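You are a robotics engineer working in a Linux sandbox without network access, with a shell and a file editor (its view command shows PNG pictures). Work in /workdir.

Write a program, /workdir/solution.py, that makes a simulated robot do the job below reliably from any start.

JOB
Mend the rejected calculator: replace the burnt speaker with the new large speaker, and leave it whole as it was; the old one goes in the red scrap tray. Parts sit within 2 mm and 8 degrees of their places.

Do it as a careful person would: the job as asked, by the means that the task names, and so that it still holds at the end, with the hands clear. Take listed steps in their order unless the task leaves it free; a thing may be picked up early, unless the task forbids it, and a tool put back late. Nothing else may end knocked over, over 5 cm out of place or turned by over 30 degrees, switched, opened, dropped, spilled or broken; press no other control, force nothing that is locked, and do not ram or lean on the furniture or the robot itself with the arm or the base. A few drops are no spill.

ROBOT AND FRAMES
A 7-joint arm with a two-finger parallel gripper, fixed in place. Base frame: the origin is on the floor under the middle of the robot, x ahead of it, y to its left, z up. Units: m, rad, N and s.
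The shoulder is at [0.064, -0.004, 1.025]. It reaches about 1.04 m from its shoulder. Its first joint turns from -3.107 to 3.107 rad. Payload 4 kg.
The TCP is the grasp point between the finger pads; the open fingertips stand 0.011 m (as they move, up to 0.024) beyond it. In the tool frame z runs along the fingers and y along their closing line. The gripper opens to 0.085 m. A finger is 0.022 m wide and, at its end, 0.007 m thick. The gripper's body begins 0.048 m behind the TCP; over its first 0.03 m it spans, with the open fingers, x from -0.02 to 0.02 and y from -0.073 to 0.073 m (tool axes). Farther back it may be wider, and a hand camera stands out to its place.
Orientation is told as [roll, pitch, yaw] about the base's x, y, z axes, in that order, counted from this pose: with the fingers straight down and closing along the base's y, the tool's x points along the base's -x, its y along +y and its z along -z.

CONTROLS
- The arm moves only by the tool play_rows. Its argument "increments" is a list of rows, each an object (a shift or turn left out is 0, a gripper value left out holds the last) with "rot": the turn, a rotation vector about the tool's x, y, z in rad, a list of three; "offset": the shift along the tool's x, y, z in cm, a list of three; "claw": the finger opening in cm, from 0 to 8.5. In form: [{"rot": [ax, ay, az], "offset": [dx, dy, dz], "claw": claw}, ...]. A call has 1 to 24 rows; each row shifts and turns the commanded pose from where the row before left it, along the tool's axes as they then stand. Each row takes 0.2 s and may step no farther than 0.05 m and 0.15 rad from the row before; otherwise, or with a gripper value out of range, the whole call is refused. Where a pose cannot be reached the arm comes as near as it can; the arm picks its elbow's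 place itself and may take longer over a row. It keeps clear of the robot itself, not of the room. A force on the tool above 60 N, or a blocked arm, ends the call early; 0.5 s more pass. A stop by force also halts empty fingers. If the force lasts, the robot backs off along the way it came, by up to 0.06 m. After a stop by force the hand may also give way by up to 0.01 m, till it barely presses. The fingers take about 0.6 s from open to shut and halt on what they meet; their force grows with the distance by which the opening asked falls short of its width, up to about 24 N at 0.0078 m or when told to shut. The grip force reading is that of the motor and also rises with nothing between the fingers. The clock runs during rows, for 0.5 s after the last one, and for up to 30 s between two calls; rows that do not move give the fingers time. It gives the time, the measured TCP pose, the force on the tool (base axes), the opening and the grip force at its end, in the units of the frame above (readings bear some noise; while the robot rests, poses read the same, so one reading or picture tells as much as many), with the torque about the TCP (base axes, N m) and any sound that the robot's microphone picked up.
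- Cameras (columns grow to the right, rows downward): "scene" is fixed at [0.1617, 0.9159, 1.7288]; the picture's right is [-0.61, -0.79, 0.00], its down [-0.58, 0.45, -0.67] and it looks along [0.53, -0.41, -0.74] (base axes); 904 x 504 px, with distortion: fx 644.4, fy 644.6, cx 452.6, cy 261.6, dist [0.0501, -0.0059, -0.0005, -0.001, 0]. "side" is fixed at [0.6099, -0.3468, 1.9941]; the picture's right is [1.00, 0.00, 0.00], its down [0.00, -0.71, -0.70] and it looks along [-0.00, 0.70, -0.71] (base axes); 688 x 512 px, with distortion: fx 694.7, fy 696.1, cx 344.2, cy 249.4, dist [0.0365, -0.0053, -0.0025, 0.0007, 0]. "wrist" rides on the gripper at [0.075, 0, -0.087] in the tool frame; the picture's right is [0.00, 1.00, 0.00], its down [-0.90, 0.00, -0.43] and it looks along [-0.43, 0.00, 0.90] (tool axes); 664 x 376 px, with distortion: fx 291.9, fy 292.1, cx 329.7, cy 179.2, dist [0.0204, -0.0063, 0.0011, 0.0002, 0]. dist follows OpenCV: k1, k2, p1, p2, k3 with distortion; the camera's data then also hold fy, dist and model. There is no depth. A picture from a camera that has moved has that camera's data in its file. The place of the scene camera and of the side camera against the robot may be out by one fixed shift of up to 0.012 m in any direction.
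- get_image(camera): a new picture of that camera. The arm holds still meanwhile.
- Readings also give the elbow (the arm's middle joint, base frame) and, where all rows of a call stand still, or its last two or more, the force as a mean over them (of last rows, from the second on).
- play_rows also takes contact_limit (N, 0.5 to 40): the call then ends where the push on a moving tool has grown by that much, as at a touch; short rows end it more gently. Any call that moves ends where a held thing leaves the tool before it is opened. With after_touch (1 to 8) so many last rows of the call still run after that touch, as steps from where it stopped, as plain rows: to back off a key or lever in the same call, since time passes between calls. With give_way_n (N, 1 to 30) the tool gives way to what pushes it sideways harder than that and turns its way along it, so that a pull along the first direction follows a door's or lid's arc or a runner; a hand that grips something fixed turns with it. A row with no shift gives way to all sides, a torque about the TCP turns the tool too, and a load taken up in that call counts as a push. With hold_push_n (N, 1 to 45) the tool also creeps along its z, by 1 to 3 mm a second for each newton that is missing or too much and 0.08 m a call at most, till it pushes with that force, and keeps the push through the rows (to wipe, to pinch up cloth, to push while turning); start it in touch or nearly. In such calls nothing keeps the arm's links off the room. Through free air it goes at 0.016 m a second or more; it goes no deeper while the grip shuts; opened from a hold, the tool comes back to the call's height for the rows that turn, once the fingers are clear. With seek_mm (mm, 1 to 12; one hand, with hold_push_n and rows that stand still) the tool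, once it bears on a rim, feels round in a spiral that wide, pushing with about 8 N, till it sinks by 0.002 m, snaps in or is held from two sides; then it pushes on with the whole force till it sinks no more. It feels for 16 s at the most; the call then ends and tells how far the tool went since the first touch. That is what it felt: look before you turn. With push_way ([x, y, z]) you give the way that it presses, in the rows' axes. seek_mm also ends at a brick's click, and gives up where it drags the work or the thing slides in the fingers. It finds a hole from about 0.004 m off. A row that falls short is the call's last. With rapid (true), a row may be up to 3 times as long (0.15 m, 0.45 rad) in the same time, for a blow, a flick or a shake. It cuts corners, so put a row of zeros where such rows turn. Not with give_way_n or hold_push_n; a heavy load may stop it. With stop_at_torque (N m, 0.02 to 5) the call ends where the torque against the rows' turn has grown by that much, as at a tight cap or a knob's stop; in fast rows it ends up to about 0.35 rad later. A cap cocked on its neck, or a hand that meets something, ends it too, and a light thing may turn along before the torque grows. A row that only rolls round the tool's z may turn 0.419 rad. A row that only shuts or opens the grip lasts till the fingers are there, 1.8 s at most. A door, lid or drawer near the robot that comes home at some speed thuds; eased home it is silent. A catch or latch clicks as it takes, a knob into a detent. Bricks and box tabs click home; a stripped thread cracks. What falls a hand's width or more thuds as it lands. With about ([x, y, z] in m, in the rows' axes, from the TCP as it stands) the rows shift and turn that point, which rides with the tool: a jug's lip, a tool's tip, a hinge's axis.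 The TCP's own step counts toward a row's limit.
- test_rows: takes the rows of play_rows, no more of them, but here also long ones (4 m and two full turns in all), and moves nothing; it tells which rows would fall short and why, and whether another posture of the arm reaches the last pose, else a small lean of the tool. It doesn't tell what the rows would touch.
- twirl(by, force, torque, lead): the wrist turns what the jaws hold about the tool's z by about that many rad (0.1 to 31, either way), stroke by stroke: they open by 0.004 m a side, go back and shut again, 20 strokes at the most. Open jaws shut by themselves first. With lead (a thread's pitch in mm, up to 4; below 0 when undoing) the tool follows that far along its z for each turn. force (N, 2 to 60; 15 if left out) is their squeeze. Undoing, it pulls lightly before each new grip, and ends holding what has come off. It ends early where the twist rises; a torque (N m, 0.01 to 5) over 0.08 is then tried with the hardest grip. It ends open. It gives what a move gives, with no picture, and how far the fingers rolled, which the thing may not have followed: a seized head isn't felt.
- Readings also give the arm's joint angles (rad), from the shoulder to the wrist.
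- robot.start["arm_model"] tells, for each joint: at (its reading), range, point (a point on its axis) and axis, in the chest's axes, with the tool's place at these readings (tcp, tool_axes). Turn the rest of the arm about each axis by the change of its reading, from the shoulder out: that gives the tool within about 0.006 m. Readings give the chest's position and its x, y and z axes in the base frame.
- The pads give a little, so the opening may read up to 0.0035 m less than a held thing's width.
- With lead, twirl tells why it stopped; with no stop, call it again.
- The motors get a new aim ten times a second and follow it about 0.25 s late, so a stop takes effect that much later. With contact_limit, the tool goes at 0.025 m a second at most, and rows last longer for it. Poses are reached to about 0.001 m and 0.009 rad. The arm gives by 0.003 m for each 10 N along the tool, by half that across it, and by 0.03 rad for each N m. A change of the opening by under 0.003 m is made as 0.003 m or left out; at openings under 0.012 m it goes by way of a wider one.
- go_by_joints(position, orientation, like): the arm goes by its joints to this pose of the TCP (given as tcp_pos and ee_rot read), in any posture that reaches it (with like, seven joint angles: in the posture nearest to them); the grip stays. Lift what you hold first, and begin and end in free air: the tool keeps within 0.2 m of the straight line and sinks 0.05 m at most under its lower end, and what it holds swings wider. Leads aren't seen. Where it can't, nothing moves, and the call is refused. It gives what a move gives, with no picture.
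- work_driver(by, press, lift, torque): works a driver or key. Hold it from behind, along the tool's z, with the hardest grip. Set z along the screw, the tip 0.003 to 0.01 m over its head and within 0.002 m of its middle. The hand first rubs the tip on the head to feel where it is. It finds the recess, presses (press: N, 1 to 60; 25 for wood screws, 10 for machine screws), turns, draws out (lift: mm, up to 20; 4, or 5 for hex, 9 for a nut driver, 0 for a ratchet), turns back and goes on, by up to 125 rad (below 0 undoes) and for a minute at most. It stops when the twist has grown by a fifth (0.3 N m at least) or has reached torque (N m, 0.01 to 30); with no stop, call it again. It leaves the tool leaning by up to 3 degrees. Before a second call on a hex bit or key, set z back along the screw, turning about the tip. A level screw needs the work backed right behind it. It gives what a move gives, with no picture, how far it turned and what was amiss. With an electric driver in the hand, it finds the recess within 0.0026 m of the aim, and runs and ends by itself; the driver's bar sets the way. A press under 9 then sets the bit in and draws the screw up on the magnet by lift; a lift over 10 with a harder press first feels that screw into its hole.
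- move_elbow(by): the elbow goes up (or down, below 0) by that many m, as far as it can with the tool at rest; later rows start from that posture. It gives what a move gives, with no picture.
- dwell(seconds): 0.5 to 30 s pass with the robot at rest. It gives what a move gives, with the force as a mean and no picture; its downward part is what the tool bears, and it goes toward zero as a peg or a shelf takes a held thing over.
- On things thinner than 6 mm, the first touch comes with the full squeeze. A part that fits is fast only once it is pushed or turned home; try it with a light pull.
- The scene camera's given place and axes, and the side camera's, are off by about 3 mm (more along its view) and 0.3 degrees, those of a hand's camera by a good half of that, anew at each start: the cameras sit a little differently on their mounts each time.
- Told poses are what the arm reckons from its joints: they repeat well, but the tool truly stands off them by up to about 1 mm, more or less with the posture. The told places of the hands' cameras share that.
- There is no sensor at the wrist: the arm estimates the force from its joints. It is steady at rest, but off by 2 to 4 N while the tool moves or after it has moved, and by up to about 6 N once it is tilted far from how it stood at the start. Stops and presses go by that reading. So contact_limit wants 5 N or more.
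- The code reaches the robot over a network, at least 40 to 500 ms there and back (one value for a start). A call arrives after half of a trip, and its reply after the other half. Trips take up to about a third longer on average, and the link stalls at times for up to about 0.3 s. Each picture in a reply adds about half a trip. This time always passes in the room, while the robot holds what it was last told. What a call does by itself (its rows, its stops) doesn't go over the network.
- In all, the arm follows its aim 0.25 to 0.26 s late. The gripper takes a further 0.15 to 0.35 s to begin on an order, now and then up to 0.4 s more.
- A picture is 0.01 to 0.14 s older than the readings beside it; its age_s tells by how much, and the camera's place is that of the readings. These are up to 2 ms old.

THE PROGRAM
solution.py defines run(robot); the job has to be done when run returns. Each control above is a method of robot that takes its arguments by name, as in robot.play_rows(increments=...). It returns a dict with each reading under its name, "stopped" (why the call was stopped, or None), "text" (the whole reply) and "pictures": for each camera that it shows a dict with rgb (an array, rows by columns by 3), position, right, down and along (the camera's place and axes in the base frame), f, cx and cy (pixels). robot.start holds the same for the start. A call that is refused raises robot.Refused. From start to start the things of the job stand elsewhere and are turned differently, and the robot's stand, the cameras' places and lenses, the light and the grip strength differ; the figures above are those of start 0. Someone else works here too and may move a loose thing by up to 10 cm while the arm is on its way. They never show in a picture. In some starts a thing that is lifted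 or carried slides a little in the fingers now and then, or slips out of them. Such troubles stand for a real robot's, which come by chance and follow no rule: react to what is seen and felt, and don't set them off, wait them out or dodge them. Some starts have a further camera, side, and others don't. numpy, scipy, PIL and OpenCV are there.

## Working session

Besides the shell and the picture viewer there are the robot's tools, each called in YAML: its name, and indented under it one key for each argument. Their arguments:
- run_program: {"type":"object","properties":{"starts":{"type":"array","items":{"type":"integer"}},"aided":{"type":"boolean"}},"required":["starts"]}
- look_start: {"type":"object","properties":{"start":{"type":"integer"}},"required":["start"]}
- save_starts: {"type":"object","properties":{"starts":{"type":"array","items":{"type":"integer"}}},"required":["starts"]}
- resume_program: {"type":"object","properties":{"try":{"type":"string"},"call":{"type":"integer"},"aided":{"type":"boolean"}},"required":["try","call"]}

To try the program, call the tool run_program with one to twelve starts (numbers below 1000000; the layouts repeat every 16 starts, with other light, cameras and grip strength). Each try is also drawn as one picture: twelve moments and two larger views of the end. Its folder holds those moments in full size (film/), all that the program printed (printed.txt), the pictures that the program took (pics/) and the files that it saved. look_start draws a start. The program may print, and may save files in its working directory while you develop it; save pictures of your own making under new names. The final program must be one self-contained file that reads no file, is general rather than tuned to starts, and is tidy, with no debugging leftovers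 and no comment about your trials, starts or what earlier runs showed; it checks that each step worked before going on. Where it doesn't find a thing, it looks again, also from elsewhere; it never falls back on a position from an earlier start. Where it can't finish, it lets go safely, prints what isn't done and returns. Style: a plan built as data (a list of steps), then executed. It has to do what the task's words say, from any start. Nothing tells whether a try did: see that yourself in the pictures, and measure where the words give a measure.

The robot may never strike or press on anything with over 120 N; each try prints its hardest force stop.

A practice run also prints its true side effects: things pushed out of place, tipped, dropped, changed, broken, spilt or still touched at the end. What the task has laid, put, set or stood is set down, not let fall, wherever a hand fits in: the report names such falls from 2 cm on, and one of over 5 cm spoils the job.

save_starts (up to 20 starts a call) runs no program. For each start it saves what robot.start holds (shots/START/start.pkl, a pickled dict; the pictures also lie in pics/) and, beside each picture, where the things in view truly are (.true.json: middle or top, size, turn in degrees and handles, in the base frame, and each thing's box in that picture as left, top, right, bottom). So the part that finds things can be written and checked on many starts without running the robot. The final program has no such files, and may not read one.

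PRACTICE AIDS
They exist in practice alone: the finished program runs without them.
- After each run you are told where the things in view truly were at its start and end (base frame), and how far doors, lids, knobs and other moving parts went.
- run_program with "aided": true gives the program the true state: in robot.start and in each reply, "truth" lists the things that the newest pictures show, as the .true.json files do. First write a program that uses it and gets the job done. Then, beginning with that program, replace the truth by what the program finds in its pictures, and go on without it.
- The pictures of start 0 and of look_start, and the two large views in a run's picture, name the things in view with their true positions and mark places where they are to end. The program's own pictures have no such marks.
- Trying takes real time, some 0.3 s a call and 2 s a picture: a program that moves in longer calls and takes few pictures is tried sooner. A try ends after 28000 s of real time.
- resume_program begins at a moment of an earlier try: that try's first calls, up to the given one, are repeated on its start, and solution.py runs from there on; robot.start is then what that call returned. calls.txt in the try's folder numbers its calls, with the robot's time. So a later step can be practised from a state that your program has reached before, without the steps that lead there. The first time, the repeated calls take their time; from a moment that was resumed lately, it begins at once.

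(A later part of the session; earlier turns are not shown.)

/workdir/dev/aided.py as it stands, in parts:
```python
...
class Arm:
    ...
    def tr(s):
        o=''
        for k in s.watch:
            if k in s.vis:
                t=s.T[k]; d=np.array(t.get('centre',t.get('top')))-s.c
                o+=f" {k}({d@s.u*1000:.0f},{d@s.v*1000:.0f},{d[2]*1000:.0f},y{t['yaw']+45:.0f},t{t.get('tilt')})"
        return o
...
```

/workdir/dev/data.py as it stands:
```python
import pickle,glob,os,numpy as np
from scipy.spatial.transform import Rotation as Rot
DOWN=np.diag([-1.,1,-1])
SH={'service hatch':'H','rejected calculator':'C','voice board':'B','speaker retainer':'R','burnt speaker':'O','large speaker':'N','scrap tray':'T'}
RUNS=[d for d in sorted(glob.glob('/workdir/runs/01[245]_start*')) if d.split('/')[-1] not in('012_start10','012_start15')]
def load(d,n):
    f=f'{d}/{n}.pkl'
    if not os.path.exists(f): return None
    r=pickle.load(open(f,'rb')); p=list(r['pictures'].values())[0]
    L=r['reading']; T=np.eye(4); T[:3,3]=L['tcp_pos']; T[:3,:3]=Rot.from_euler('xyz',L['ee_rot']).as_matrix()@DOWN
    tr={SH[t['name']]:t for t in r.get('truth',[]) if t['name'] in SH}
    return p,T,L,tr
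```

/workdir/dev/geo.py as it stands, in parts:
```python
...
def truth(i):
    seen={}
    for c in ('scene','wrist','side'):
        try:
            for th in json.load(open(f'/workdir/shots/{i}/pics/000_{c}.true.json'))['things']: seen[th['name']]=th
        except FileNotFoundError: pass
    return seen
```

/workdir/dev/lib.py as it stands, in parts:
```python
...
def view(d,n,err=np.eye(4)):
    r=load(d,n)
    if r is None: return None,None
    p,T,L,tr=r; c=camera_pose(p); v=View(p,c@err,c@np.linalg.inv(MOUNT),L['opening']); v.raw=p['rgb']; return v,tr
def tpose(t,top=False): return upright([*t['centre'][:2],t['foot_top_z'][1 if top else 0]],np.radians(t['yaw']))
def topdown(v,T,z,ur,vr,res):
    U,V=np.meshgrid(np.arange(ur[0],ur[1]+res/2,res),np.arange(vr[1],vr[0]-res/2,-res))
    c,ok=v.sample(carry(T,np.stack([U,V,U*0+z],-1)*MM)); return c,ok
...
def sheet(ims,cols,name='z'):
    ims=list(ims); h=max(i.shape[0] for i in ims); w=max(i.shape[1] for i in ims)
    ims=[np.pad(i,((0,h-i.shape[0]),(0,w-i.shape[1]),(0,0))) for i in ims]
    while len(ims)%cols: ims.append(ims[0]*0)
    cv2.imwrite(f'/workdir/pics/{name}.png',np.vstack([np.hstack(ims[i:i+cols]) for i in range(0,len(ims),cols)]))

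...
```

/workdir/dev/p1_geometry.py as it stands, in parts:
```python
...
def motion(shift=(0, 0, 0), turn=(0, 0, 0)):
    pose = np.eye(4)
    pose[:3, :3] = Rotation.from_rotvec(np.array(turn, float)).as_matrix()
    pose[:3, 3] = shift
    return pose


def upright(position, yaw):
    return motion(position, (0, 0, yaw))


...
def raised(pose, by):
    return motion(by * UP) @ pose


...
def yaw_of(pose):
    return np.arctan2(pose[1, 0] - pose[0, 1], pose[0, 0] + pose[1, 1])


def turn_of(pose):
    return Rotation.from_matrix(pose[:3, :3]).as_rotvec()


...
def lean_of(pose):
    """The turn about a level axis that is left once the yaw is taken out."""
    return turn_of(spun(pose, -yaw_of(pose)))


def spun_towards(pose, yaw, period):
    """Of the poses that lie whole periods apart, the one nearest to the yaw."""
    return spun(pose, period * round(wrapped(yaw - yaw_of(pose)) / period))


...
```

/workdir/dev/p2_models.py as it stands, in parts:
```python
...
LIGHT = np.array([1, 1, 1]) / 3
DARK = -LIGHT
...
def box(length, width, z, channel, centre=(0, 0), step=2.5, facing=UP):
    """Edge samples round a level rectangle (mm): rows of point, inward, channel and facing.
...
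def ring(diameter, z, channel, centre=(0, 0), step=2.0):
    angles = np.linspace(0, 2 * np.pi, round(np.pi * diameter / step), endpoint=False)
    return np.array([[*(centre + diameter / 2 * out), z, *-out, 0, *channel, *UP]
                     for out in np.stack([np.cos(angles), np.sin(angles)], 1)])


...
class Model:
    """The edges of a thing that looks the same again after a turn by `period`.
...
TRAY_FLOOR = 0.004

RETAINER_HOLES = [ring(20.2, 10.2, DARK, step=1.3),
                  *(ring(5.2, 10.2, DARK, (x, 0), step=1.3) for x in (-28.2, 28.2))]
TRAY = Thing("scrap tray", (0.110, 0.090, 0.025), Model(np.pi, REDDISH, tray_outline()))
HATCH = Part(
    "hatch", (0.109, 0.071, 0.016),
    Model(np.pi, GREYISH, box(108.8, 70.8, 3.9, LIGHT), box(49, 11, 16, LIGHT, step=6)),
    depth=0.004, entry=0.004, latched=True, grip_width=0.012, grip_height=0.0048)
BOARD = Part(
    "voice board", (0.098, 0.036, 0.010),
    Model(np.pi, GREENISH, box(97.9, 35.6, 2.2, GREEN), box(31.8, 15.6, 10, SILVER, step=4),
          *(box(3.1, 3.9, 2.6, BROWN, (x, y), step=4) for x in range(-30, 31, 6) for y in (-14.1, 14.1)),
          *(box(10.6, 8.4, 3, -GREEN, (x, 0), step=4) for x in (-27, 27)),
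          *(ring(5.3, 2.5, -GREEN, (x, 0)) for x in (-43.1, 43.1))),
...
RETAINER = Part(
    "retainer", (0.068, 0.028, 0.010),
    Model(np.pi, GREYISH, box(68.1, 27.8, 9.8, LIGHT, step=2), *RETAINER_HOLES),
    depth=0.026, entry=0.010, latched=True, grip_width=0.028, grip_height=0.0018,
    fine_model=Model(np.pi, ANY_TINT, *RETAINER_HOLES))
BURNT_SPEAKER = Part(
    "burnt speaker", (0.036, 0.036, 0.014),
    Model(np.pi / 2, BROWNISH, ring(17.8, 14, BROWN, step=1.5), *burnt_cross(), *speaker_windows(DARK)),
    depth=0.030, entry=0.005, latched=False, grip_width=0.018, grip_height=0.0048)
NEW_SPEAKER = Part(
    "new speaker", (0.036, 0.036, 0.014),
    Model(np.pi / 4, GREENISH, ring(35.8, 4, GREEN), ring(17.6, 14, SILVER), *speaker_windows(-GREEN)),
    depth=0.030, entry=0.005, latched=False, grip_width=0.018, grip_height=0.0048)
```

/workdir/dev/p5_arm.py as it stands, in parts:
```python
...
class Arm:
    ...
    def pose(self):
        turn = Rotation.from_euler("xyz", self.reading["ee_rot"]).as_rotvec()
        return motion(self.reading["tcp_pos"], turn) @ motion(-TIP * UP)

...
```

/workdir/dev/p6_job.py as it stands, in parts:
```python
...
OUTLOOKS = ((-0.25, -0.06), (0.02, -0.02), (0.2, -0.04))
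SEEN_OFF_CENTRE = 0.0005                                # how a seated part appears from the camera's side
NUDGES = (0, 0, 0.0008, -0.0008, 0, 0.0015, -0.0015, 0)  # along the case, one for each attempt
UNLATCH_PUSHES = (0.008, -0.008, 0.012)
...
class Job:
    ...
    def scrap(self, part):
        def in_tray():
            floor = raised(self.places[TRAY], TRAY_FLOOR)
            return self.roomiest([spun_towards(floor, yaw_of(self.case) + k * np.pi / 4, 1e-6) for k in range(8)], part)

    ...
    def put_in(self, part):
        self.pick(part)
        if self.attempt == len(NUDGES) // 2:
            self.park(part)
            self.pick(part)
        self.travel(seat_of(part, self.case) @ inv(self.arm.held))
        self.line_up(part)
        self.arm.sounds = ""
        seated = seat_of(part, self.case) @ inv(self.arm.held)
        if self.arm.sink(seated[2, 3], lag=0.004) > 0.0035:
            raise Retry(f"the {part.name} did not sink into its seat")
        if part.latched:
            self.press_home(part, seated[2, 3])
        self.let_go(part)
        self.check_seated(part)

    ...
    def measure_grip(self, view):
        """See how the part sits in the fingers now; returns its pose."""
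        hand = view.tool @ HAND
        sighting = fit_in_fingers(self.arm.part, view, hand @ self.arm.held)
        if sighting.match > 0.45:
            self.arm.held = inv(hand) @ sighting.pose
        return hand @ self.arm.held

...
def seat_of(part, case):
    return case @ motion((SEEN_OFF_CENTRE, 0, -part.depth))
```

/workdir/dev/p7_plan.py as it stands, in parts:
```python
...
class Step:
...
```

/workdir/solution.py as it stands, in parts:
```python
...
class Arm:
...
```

```bash
cd /workdir/dev && cat t10.py; cat > t18.py <<'E'
from lib import *
cal=pickle.load(open('cal.pkl','rb')); ims=[]
for d in RUNS[:17:3]:
  for n in('R1','R7'):
    C,err=cal[d]; v,tr=view(d,n,err); hand=v.tool@HAND
    c=fit(CASE,v,C,IN_FIXTURE); t=(inv(tpose(tr['C'],True))@tpose(tr['R']))[:3,3]
    P=c.pose@motion(t if n=='R7' else (0,0,-0.026))
    col,ok=topdown(v,P,10,(-42,42),(-17,17),0.1); im=np.clip(col,0,255).astype(np.uint8)[:,:,::-1].copy()
    f=lambda x,y:(int(round((x+42)*10)),int(round((17-y)*10)))
    cv2.rectangle(im,f(-34,14),f(34,-14),(0,0,255),1); cv2.circle(im,f(0,0),100,(0,0,255),1)
    for x in(-28,28): cv2.circle(im,f(x,0),25,(0,0,255),1)
    cv2.putText(im,d[-7:]+' '+n,(5,20),0,0.6,(0,255,255),2); ims.append(im)
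sheet(ims[:10],2)
E
python3 t18.py
```

```text
from lib import *
cal=pickle.load(open('cal.pkl','rb'))
def far(o):
    o=o.copy(); o[:,9:]=o[:,3:6]; return o
def nonear(o):
    o=o.copy(); e=np.abs(o[:,3])>.9; o[e,9:]=o[e,3:6]; return o
def nomid(o): return o[np.abs(o[:,0])>14]
O=box(68.1,27.8,9.8,LIGHT,step=2); HO=[ring(5.2,10.2,DARK,(x,0),step=1.3) for x in(-28.2,28.2)]; CE=ring(20.2,10.2,DARK)
def lip(o):
    o=o.copy(); o[:,9:]=-o[:,3:6]+0.3*UP; return o
V={'base':[O,CE,*HO],'nonear':[nonear(O),CE,*HO],'nonear nomid':[nomid(nonear(O)),CE,*HO],'nn nm lip':[nomid(nonear(O)),lip(CE),*HO],'nn nm noce':[nomid(nonear(O)),*HO],'holes':[CE,*HO],'nm foot':[nomid(O),box(68.1,27.8,0,LIGHT,step=2,foot=True),CE,*HO]}
D=[]
for d in RUNS:
    C,err=cal[d]
    for n in ('R1','R8','R3'):
        v,tr=view(d,n,err)
        if v is None: continue
        if n=='R3': D.append((n,v,tpose(tr['R']))); continue
        if n=='R8' and tr['R']['centre'][2]>0.783: continue
        Sc=fit(CASE,[v],C,[.003,.003,.001,.002,.002,.02]); D.append((n,v,Sc.pose@motion((0,0,-26*MM))))
for name,o in V.items():
    M=Model(10,*o)
    for n in('R1','R8'):
      for sp in (.03,):
        r=[]
        for m,v,g in D:
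            if m!=n: continue
            S=fit(M,[v],g@motion((.001,0,0)),[.003,.003,.003,.005,sp,.03]); E=np.linalg.inv(g)@S.pose
            r.append([*E[:3,3]*1000,*Rot.from_matrix(E[:3,:3]).as_rotvec()/DEG,S.match])
        r=np.array(r); print('%-13s'%name,n,len(r),'mean',r.mean(0),'sd',r.std(0)[:6])Traceback (most recent call last):
  File "/workdir/dev/t18.py", line 5, in <module>
    C,err=cal[d]; v,tr=view(d,n,err); hand=v.tool@HAND
                                           ^^^^^^
AttributeError: 'NoneType' object has no attribute 'tool'
```

View /workdir/pics/z.png

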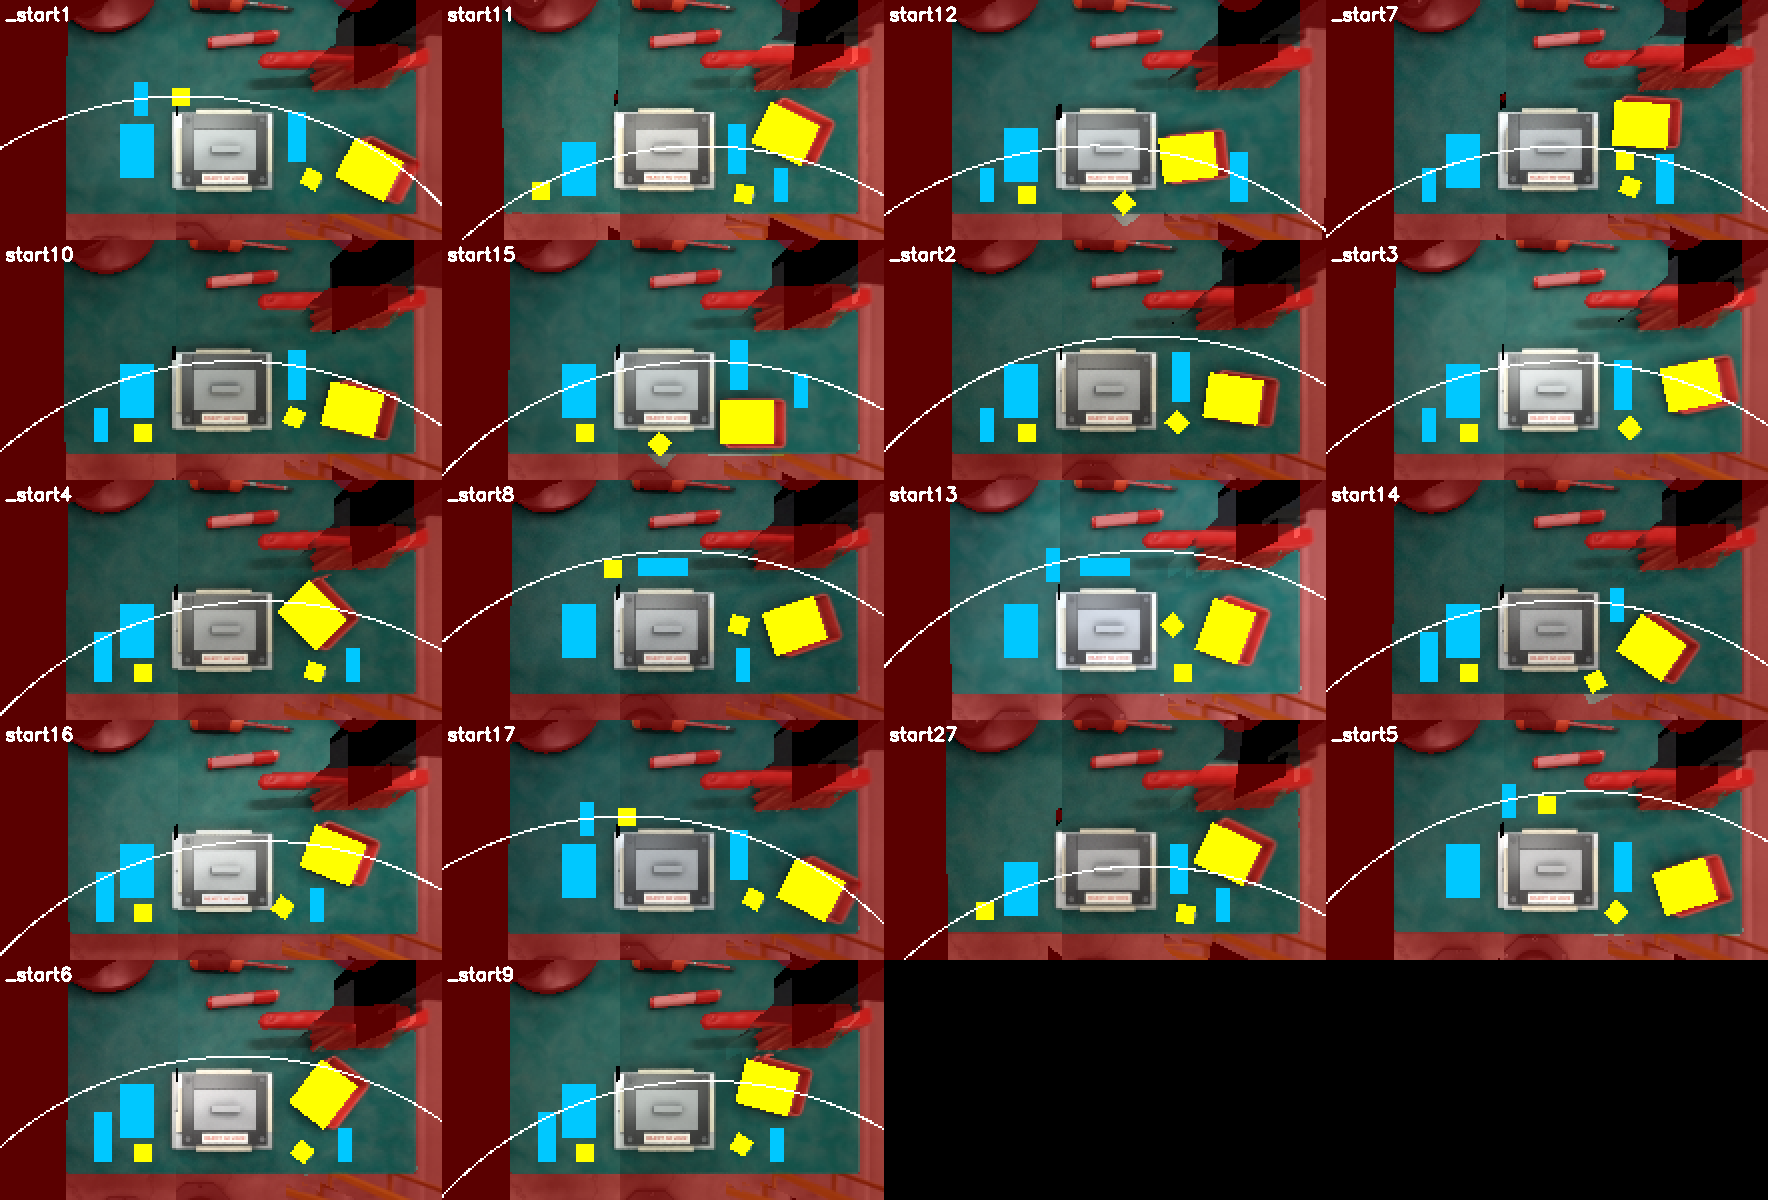

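```bash
cd /workdir/dev && sed -i 's/RUNS\[:17:3\]/RUNS[:15:3]/' t18.py && python3 t18.py
```

```text
(no output)
```

View /workdir/pics/z.png

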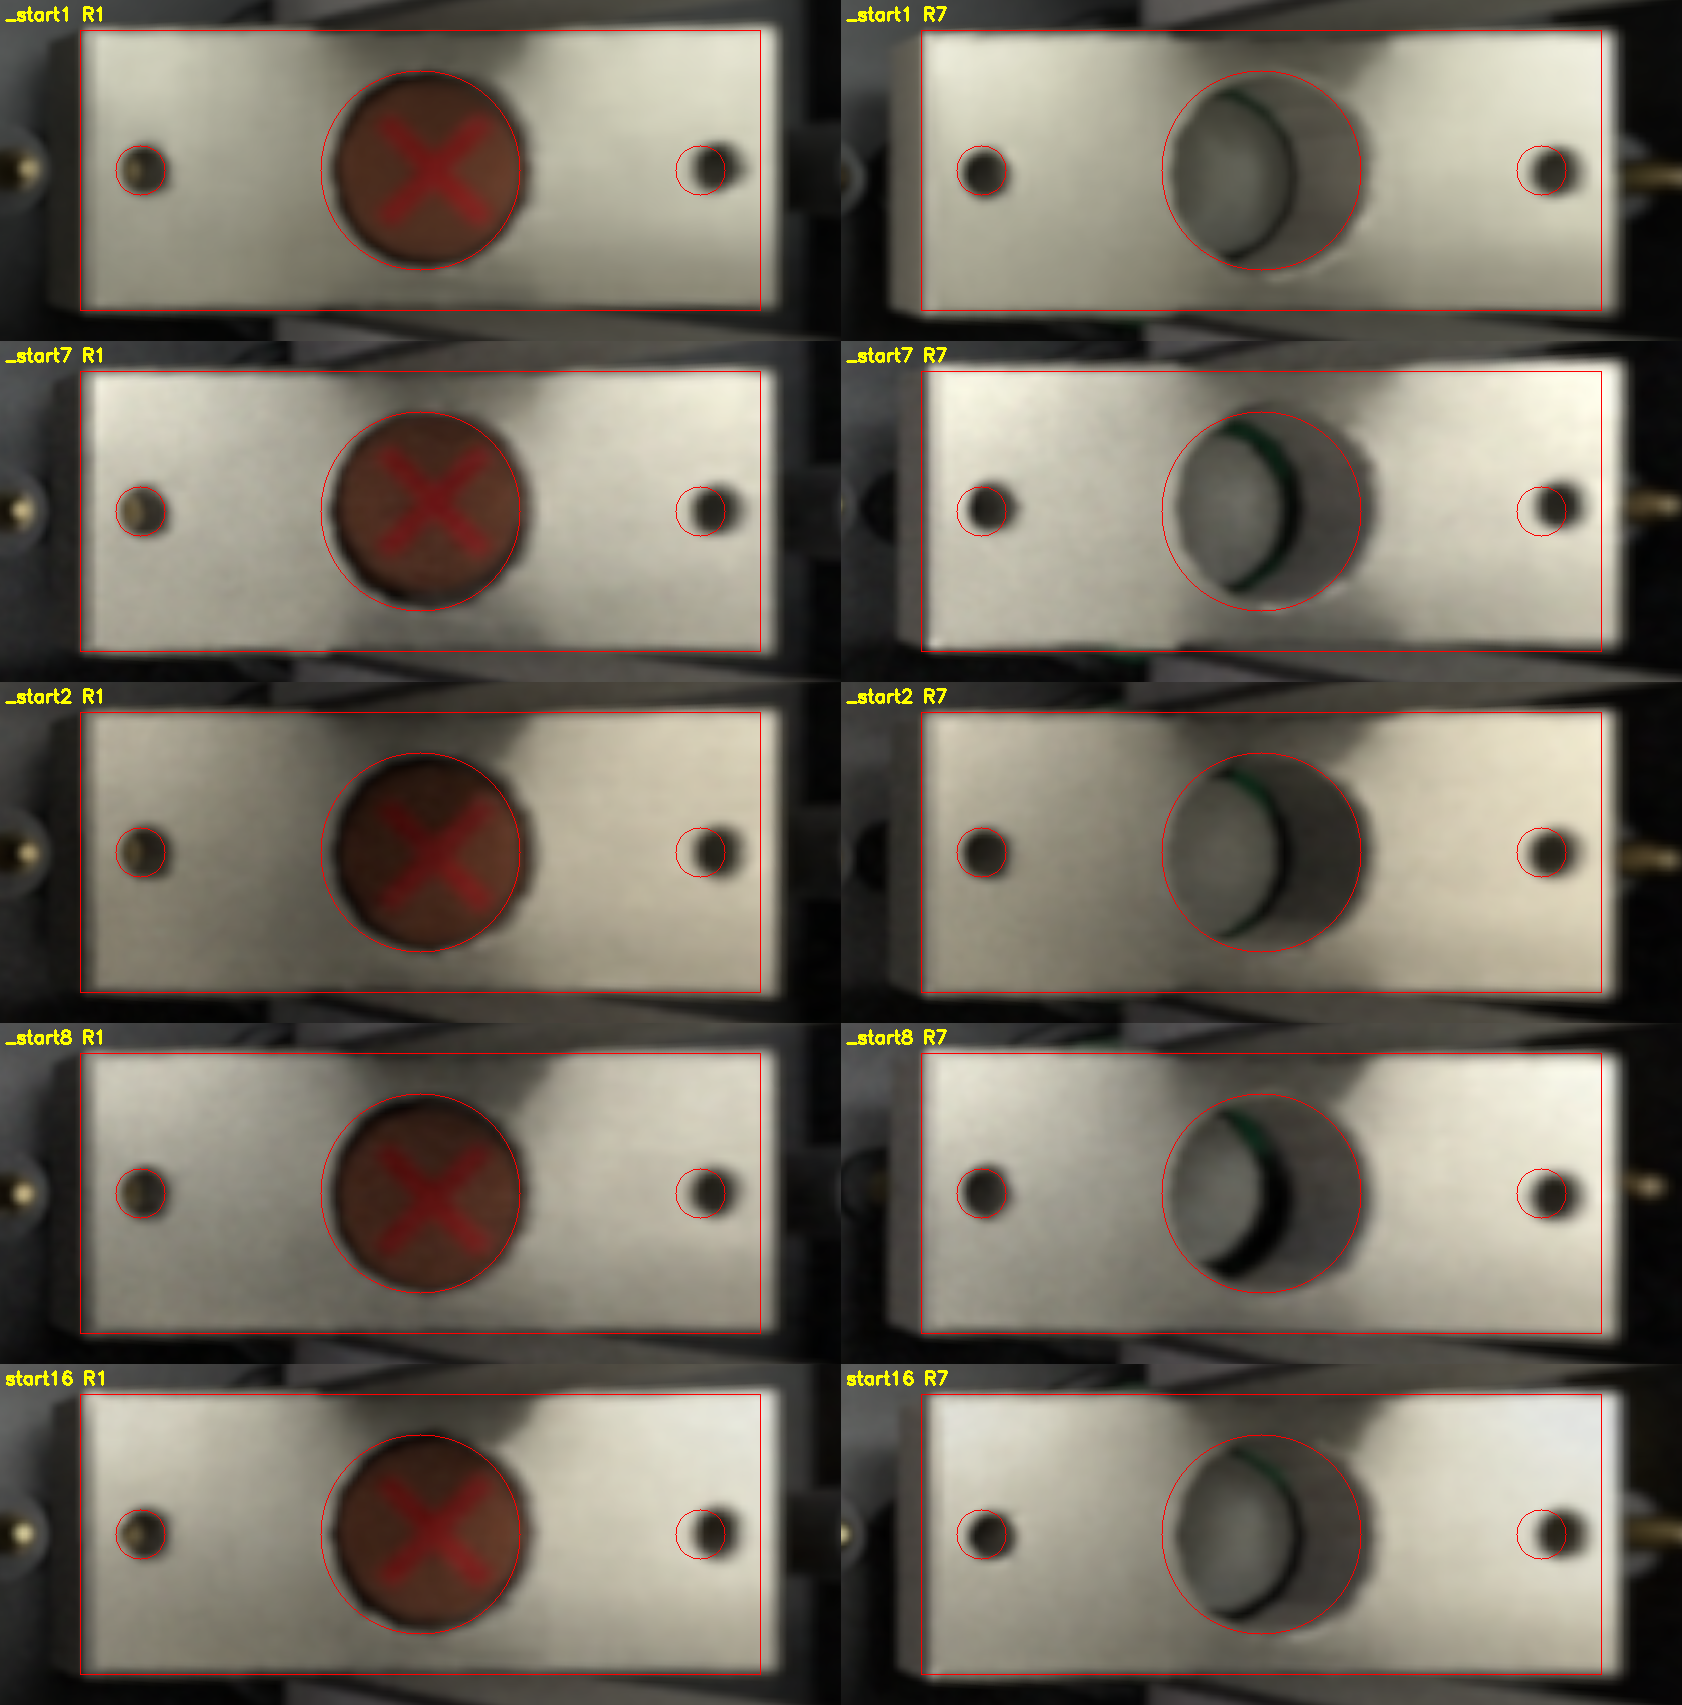

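```bash
cd /workdir/dev && cat > t19.py <<'E'
from lib import *
cal=pickle.load(open('cal.pkl','rb'))
D=[]
for d in RUNS:
    C,err=cal[d]; C=upright(C[:3,3],yaw_of(C))
    for n in ('R1','R2','R7','R8'):
        v,tr=view(d,n,err)
        if v is None: continue
        c=fit(CASE,v,C,IN_FIXTURE); t=(inv(tpose(tr['C'],True))@upright(tr['R']['centre'],0))[:3,3]-(0,0,0.005)
        if n=='R1': t=np.array([0,0,-0.0257])
        D.append((n,v,c.pose@motion(t)))
def nonear(o):
    o=o.copy(); e=np.abs(o[:,3])>.9; o[e,9:]=o[e,3:6]; return o
def nomid(o): return o[np.abs(o[:,0])>14]
def sides(o): return o[np.abs(o[:,3])<.1]
def holes(s,z=10,dia=5.0,step=1.0): return [ring(dia,z,DARK,(x,0),step=step) for x in(-s,s)]
O=box(68,28,10,LIGHT,step=2); CE=ring(20.2,10,DARK,step=2)
V={'h28.2+ce':[CE,*holes(28.2)],'h28.5+ce':[CE,*holes(28.5)],'h28.5':holes(28.5),'h28.5+nm nn':[nomid(nonear(O)),*holes(28.5)],'h28.5+nm nn+ce':[nomid(nonear(O)),CE,*holes(28.5)],'h28.2+nm nn+ce':[nomid(nonear(O)),CE,*holes(28.2)],'h28.5+sides':[nomid(sides(O)),*holes(28.5)]}
for name,o in V.items():
    M=Model(np.pi,ANY_TINT,*o)
    for sp in (.1,1e-4):
      out='%-15s %4.1f'%(name,sp)
      for n in('R1','R2','R7','R8'):
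        r=[]
        for m,v,g in D:
            if m!=n: continue
            S=fit(M,v,g@motion((.001,0,0)),[.004,.001,.004,.002,sp,.02],(3,3,2,2)); E=inv(g)@S.pose
            r.append([E[0,3]*1000,E[2,3]*1000,turn_of(E)[1]/DEG])
        r=np.array(r); out+=f' |{n} '+' '.join(f'{a:5.2f}±{b:.2f}' for a,b in zip(r.mean(0),r.std(0)))
      print(out)
E
python3 t19.py
```

```text
h28.2+ce         0.1 |R1  0.54±0.32  0.56±0.47 -0.53±0.30 |R2  0.64±0.50  0.14±0.58 -0.66±0.43 |R7  1.12±0.52 -0.14±0.63 -1.02±0.77 |R8  0.57±0.66  0.13±0.60 -0.58±0.80
h28.2+ce         0.0 |R1  0.06±0.20  1.13±0.32 -0.00±0.00 |R2  0.00±0.24  0.93±0.44 -0.00±0.00 |R7  0.21±0.55  0.97±0.47 -0.00±0.00 |R8  0.08±0.48  0.73±0.56 -0.00±0.00
h28.5+ce         0.1 |R1  0.76±0.32  0.18±0.47 -0.08±0.34 |R2  1.13±0.47 -0.58±0.56 -0.44±0.41 |R7  1.46±0.49 -0.69±0.57 -0.66±0.77 |R8  0.80±0.68 -0.24±0.58 -0.10±0.79
h28.5+ce         0.0 |R1  0.70±0.23  0.24±0.37 -0.00±0.00 |R2  0.72±0.23 -0.08±0.47 -0.00±0.00 |R7  0.91±0.54 -0.02±0.44 -0.00±0.00 |R8  0.72±0.48 -0.15±0.56 -0.00±0.00
h28.5            0.1 |R1  0.06±0.23  1.10±0.29  0.76±0.26 |R2  0.28±0.35  0.52±0.65  0.46±0.39 |R7  0.38±0.40  0.76±0.42  0.55±0.52 |R8  0.02±0.39  0.88±0.44  0.86±0.51
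h28.5            0.0 |R1  0.79±0.23  0.16±0.35  0.00±0.00 |R2  0.72±0.16 -0.06±0.49  0.00±0.00 |R7  0.89±0.56  0.10±0.53  0.00±0.00 |R8  0.77±0.49 -0.13±0.65  0.00±0.00
h28.5+nm nn      0.1 |R1  2.22±0.41 -1.77±0.54 -1.30±0.43 |R2  0.56±0.32  0.12±0.48  0.21±0.25 |R7  1.67±0.63 -1.02±0.57 -0.69±0.53 |R8  2.00±0.47 -1.86±0.46 -1.04±0.60
h28.5+nm nn      0.0 |R1  1.19±0.17 -0.33±0.23 -0.00±0.00 |R2  0.70±0.23 -0.07±0.40  0.00±0.00 |R7  1.13±0.52 -0.27±0.48 -0.00±0.00 |R8  1.30±0.57 -0.84±0.72 -0.00±0.00
h28.5+nm nn+ce   0.1 |R1  2.05±0.35 -1.52±0.45 -1.14±0.31 |R2  0.61±0.33  0.05±0.48  0.13±0.25 |R7  1.68±0.61 -1.05±0.53 -0.75±0.53 |R8  1.83±0.47 -1.66±0.43 -0.99±0.53
h28.5+nm nn+ce   0.0 |R1  0.95±0.14 -0.09±0.21 -0.00±0.00 |R2  0.70±0.24 -0.07±0.40  0.00±0.00 |R7  1.04±0.50 -0.20±0.46 -0.00±0.00 |R8  0.99±0.50 -0.53±0.64 -0.00±0.00
h28.2+nm nn+ce   0.1 |R1  1.82±0.32 -1.26±0.43 -1.24±0.31 |R2  0.39±0.31  0.26±0.43 -0.08±0.23 |R7  1.44±0.62 -0.80±0.55 -0.92±0.54 |R8  1.62±0.48 -1.43±0.43 -1.15±0.52
h28.2+nm nn+ce   0.0 |R1  0.56±0.16  0.36±0.26 -0.00±0.00 |R2  0.33±0.27  0.34±0.39 -0.00±0.00 |R7  0.61±0.50  0.29±0.49 -0.00±0.00 |R8  0.55±0.51 -0.03±0.65 -0.00±0.00
h28.5+sides      0.1 |R1  2.21±0.41 -1.74±0.55 -1.28±0.45 |R2  0.56±0.35  0.13±0.49  0.22±0.26 |R7  1.67±0.61 -1.04±0.59 -0.68±0.52 |R8  1.98±0.43 -1.84±0.45 -0.95±0.62
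h28.5+sides      0.0 |R1  1.42±0.17 -0.82±0.29 -0.00±0.00 |R2  0.70±0.22 -0.02±0.47  0.00±0.00 |R7  1.29±0.56 -0.64±0.53 -0.00±0.00 |R8  1.52±0.48 -1.36±0.52 -0.00±0.00
```

```bash
cd /workdir/dev && python3 - <<'E'
s=open('p2_models.py').read()
i=s.index('RETAINER_HOLES ='); j=s.index('TRAY = ')
s=s[:i]+'''RETAINER_HOLES = [ring(5, 10.7, DARK, (x, 0), step=1) for x in (-28.5, 28.5)]

'''+s[j:]
s=s.replace("box(68.1, 27.8, 9.8, LIGHT, step=2), *RETAINER_HOLES","box(68.1, 27.8, 10.3, LIGHT, step=2), ring(20.2, 10.5, DARK), *RETAINER_HOLES")
open('p2_models.py','w').write(s)
s=open('p6_job.py').read()
s=s.replace('''SEEN_OFF_CENTRE = 0.0005                                # how a seated part appears from the camera's side
''','').replace("(SEEN_OFF_CENTRE, 0, -part.depth)","(0, 0, -part.depth)").replace("lag=0.004) > 0.0035","lag=0.004) > 0.0038").replace("sighting.match > 0.45","sighting.match > 0.5")
s=s.replace("spun_towards(floor, yaw_of(self.case) + k * np.pi / 4, 1e-6) for k in range(8)","upright(floor, yaw_of(self.case) + k * np.pi / 4) for k in range(8)").replace("floor = raised(self.places[TRAY], TRAY_FLOOR)","floor = self.places[TRAY][:3, 3] + TRAY_FLOOR * UP")
open('p6_job.py','w').write(s)
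E
cat > harness.py <<'E'


# ================================================================ development harness
import os, time, traceback, pickle
np.set_printoptions(precision=1, suppress=True, linewidth=200)
_SH={'service hatch':HATCH,'rejected calculator':'C','voice board':BOARD,'speaker retainer':RETAINER,'burnt speaker':BURNT_SPEAKER,'large speaker':NEW_SPEAKER,'scrap tray':TRAY}
class _Log:
    job=None; n=0; pics=0; truth={}; f=None; t=0; step=''
def _say(*a): print(f'{_Log.n:3d} {_Log.t:6.1f}',*a,file=_Log.f); _Log.f.flush()
def _rel(P):
    j=_Log.job; C=j.case if j.case is not None else np.eye(4); E=inv(C)@P
    return f"({E[0,3]*1e3:.1f},{E[1,3]*1e3:.1f},{E[2,3]*1e3:.1f} y{yaw_of(E)/DEG:.1f} l{lean_of(E)[0]/DEG:.1f},{lean_of(E)[1]/DEG:.1f})"
def _true(th):
    t=_Log.truth.get(th)
    if t is None: return ''
    z=t['foot_top_z'][1] if th=='C' else t['centre'][2]-th.size[2]/2
    return f" TRUE{_rel(upright([*t['centre'][:2],z],np.radians(t['yaw'])))[:-10]} t{t.get('tilt')})"
class _Robot:
    def __init__(s,r): s.r=r; s.start=r.start; s.Refused=r.Refused
    def __getattr__(s,name):
        def call(**kw):
            if name=='play_rows' and 'SABOTAGE' in globals():
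                out=SABOTAGE(s.r,kw)
                if out is not None: return out
            out=getattr(s.r,name)(**kw); _Log.n+=1; _Log.t=out.get('t',_Log.t)
            if 'truth' in out and name=='get_image': _Log.truth={_SH[t['name']]:t for t in out['truth'] if t['name'] in _SH and 'centre' in t}
            return out
        return call
def _wrap(cls,name,after):
    old=getattr(cls,name)
    def new(self,*a,**k):
        r=old(self,*a,**k); after(self,r,*a,**k); return r
    setattr(cls,name,new)
_note=Arm.note
def _n(self,reading,aim):
    try: _note(self,reading,aim)
    finally:
        F=np.array(reading['contact_force'])
        _say('   arm',_rel(self.pose),f"lag {self.lag*1e3:.1f} F{F} op {reading['opening']*1e3:.1f} q7 {reading['joint angles'][6]:.2f}",reading.get('heard',''),reading['stopped'] or '')
Arm.note=_n
_look=Arm.look
def _l(self,name='wrist'):
    pic=self.robot.get_image(camera=name)['pictures'][name]; v=self.view(name,pic); j=_Log.job
    _say('   look',name,_Log.pics)
    if SAVE: pickle.dump(dict(pic=pic,camera=v.camera,tool=v.tool,opening=v.opening,case=j.case,held=self.held,part=self.part and self.part.name,places={k.name:p for k,p in j.places.items()},truth={getattr(k,'name',k):t for k,t in _Log.truth.items()},step=_Log.step),open(f'v{_Log.pics}.pkl','wb'))
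    _Log.pics+=1; return v
Arm.look=_l
def _wrapf(name,after):
    old=globals()[name]
    def new(*a,**k):
        r=old(*a,**k); after(r,*a,**k); return r
    globals()[name]=new
_depth=[0]
_find=find
def find(*a,**k):
    _depth[0]+=1
    try: r=_find(*a,**k)
    finally: _depth[0]-=1
    _say(' find',_rel(r.pose),f'm {r.match:.2f} s {r.seen:.2f}'); return r
_wrapf('settle',lambda r,*a,**k: _depth[0] or _say(' settle',_rel(r.pose),f'm {r.match:.2f} s {r.seen:.2f}'))
_wrapf('find_shut_case',lambda r,*a,**k: _say(' case?',_rel(r.pose),f'm {r.match:.2f} s {r.seen:.2f}'))
_wrapf('fit_in_fingers',lambda r,p,v,g: _say(' infingers',p.name,_rel(r.pose),f'm {r.match:.2f} held',(inv(v.tool@HAND)@r.pose)[:3,3]*1e3,turn_of(inv(v.tool@HAND)@r.pose)/DEG,_true(p)))
_wrap(Job,'resight',lambda s,r,th: _say(' resight',th.name,r,_rel(s.places[th]),_true(th)))
_wrap(Job,'sight_case',lambda s,r,v: _say(' case',_rel(r),_true('C')))
_wrap(Arm,'sink',lambda s,r,*a,**k: _say(' sink',round(r*1e3,1)))
_wrap(Job,'feel_height',lambda s,r: _say(' mount',(inv(s.arm.told_mount)@s.arm.mount)[:3,3]*1e3,turn_of(inv(s.arm.told_mount)@s.arm.mount)/DEG,'case z',round(s.case[2,3],4)))
_perform=perform
def perform(job,step):
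    _Log.job=job; _Log.step=step.text; _say('STEP',step.text)
    def action(job,*a):
        try: step.action(job,*a)
        except Exception as e: _say('EXC',type(e).__name__,e); raise
    _perform(job,Step(step.text,action,step.parts))
_run=run
SAVE=True
def run(robot):
    _Log.f=open('log.txt','w'); t0=time.process_time()
    _run(_Robot(robot)); print(f'calls {_Log.n} pics {_Log.pics} t {_Log.t:.0f} cpu {time.process_time()-t0:.0f}')
E
cat > build.sh <<'E'
#!/bin/bash
cd /workdir/dev; cat p[0-9]_*.py > ../solution.py
for f in "$@"; do cat $f >> ../solution.py; done
python3 -c "import ast;ast.parse(open('/workdir/solution.py').read())" && wc -l ../solution.py
E
chmod +x build.sh; ./build.sh harness.py; python3 -m pyflakes ../solution.py 2>&1 | head; cd ..; python3 -c "import solution"
```

```text
1178 ../solution.py
python3.13: No module named pyflakes
```

run_program:
  starts: [1]
  aided: true

```text
start 1: the program ran to its end; ended at 247 s after 205 calls; force stops 0; side effects: none; picture: runs/016_start1/film.png
truly, at the start (base frame, m): large speaker middle [0.623, 0.212, 0.767], turned -28.0 degrees; service hatch middle [0.534, 0.378, 0.804], turned -45.0 degrees; red scrap tray top [0.718, 0.143, 0.764], turned -72.0 degrees; rejected calculator middle [0.534, 0.378, 0.783], turned -45.0 degrees; red reject bin middle [0.212, 0.707, 0.822], turned -45.0 degrees
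truly, at the end (base frame, m): large speaker middle [0.534, 0.379, 0.777], turned -45.0 degrees; service hatch middle [0.534, 0.378, 0.804], turned -45.0 degrees; burnt speaker middle [0.718, 0.144, 0.771], turned -45.0 degrees; red scrap tray top [0.718, 0.143, 0.764], turned -72.0 degrees; rejected calculator middle [0.534, 0.378, 0.783], turned -45.0 degrees; marker pen middle [0.714, 0.502, 0.769], turned -39.0 degrees; hand brush middle [0.771, 0.346, 0.799], turned -42.0 degrees; cross screwdriver middle [0.764, 0.552, 0.775], turned -49.0 degrees; scrap tray middle [0.718, 0.143, 0.772], turned -72.0 degrees; pliers middle [0.816, 0.601, 0.768], turned -37.0 degrees; desk fan vanes middle [0.572, 0.771, 1.025], turned to 0.0 degrees (shut 0.0, open 180.0); desk fan speed dial middle [0.544, 0.766, 0.807], turned to 0.0 degrees (shut 0.0, open 120.0); desk fan middle [0.613, 0.779, 0.959], turned -80.0 degrees
truly, parts that move: desk fan vanes turns from 0 (shut) to 180 (open) degrees: 0 at the start, 0 to 0 on the way, 0 at the end; desk fan speed dial turns from 0 (shut) to 120 (open) degrees: 0 at the start, 0 to 0 on the way, 0 at the end; top drawer unit drawer slides from 0 (shut) to 455 (open) mm: 0 at the start, 0 to 0 on the way, 0 at the end
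The calculator has its new speaker and is whole again; the burnt one is in the scrap tray.
calls 205 pics 48 t 247 cpu 8
```

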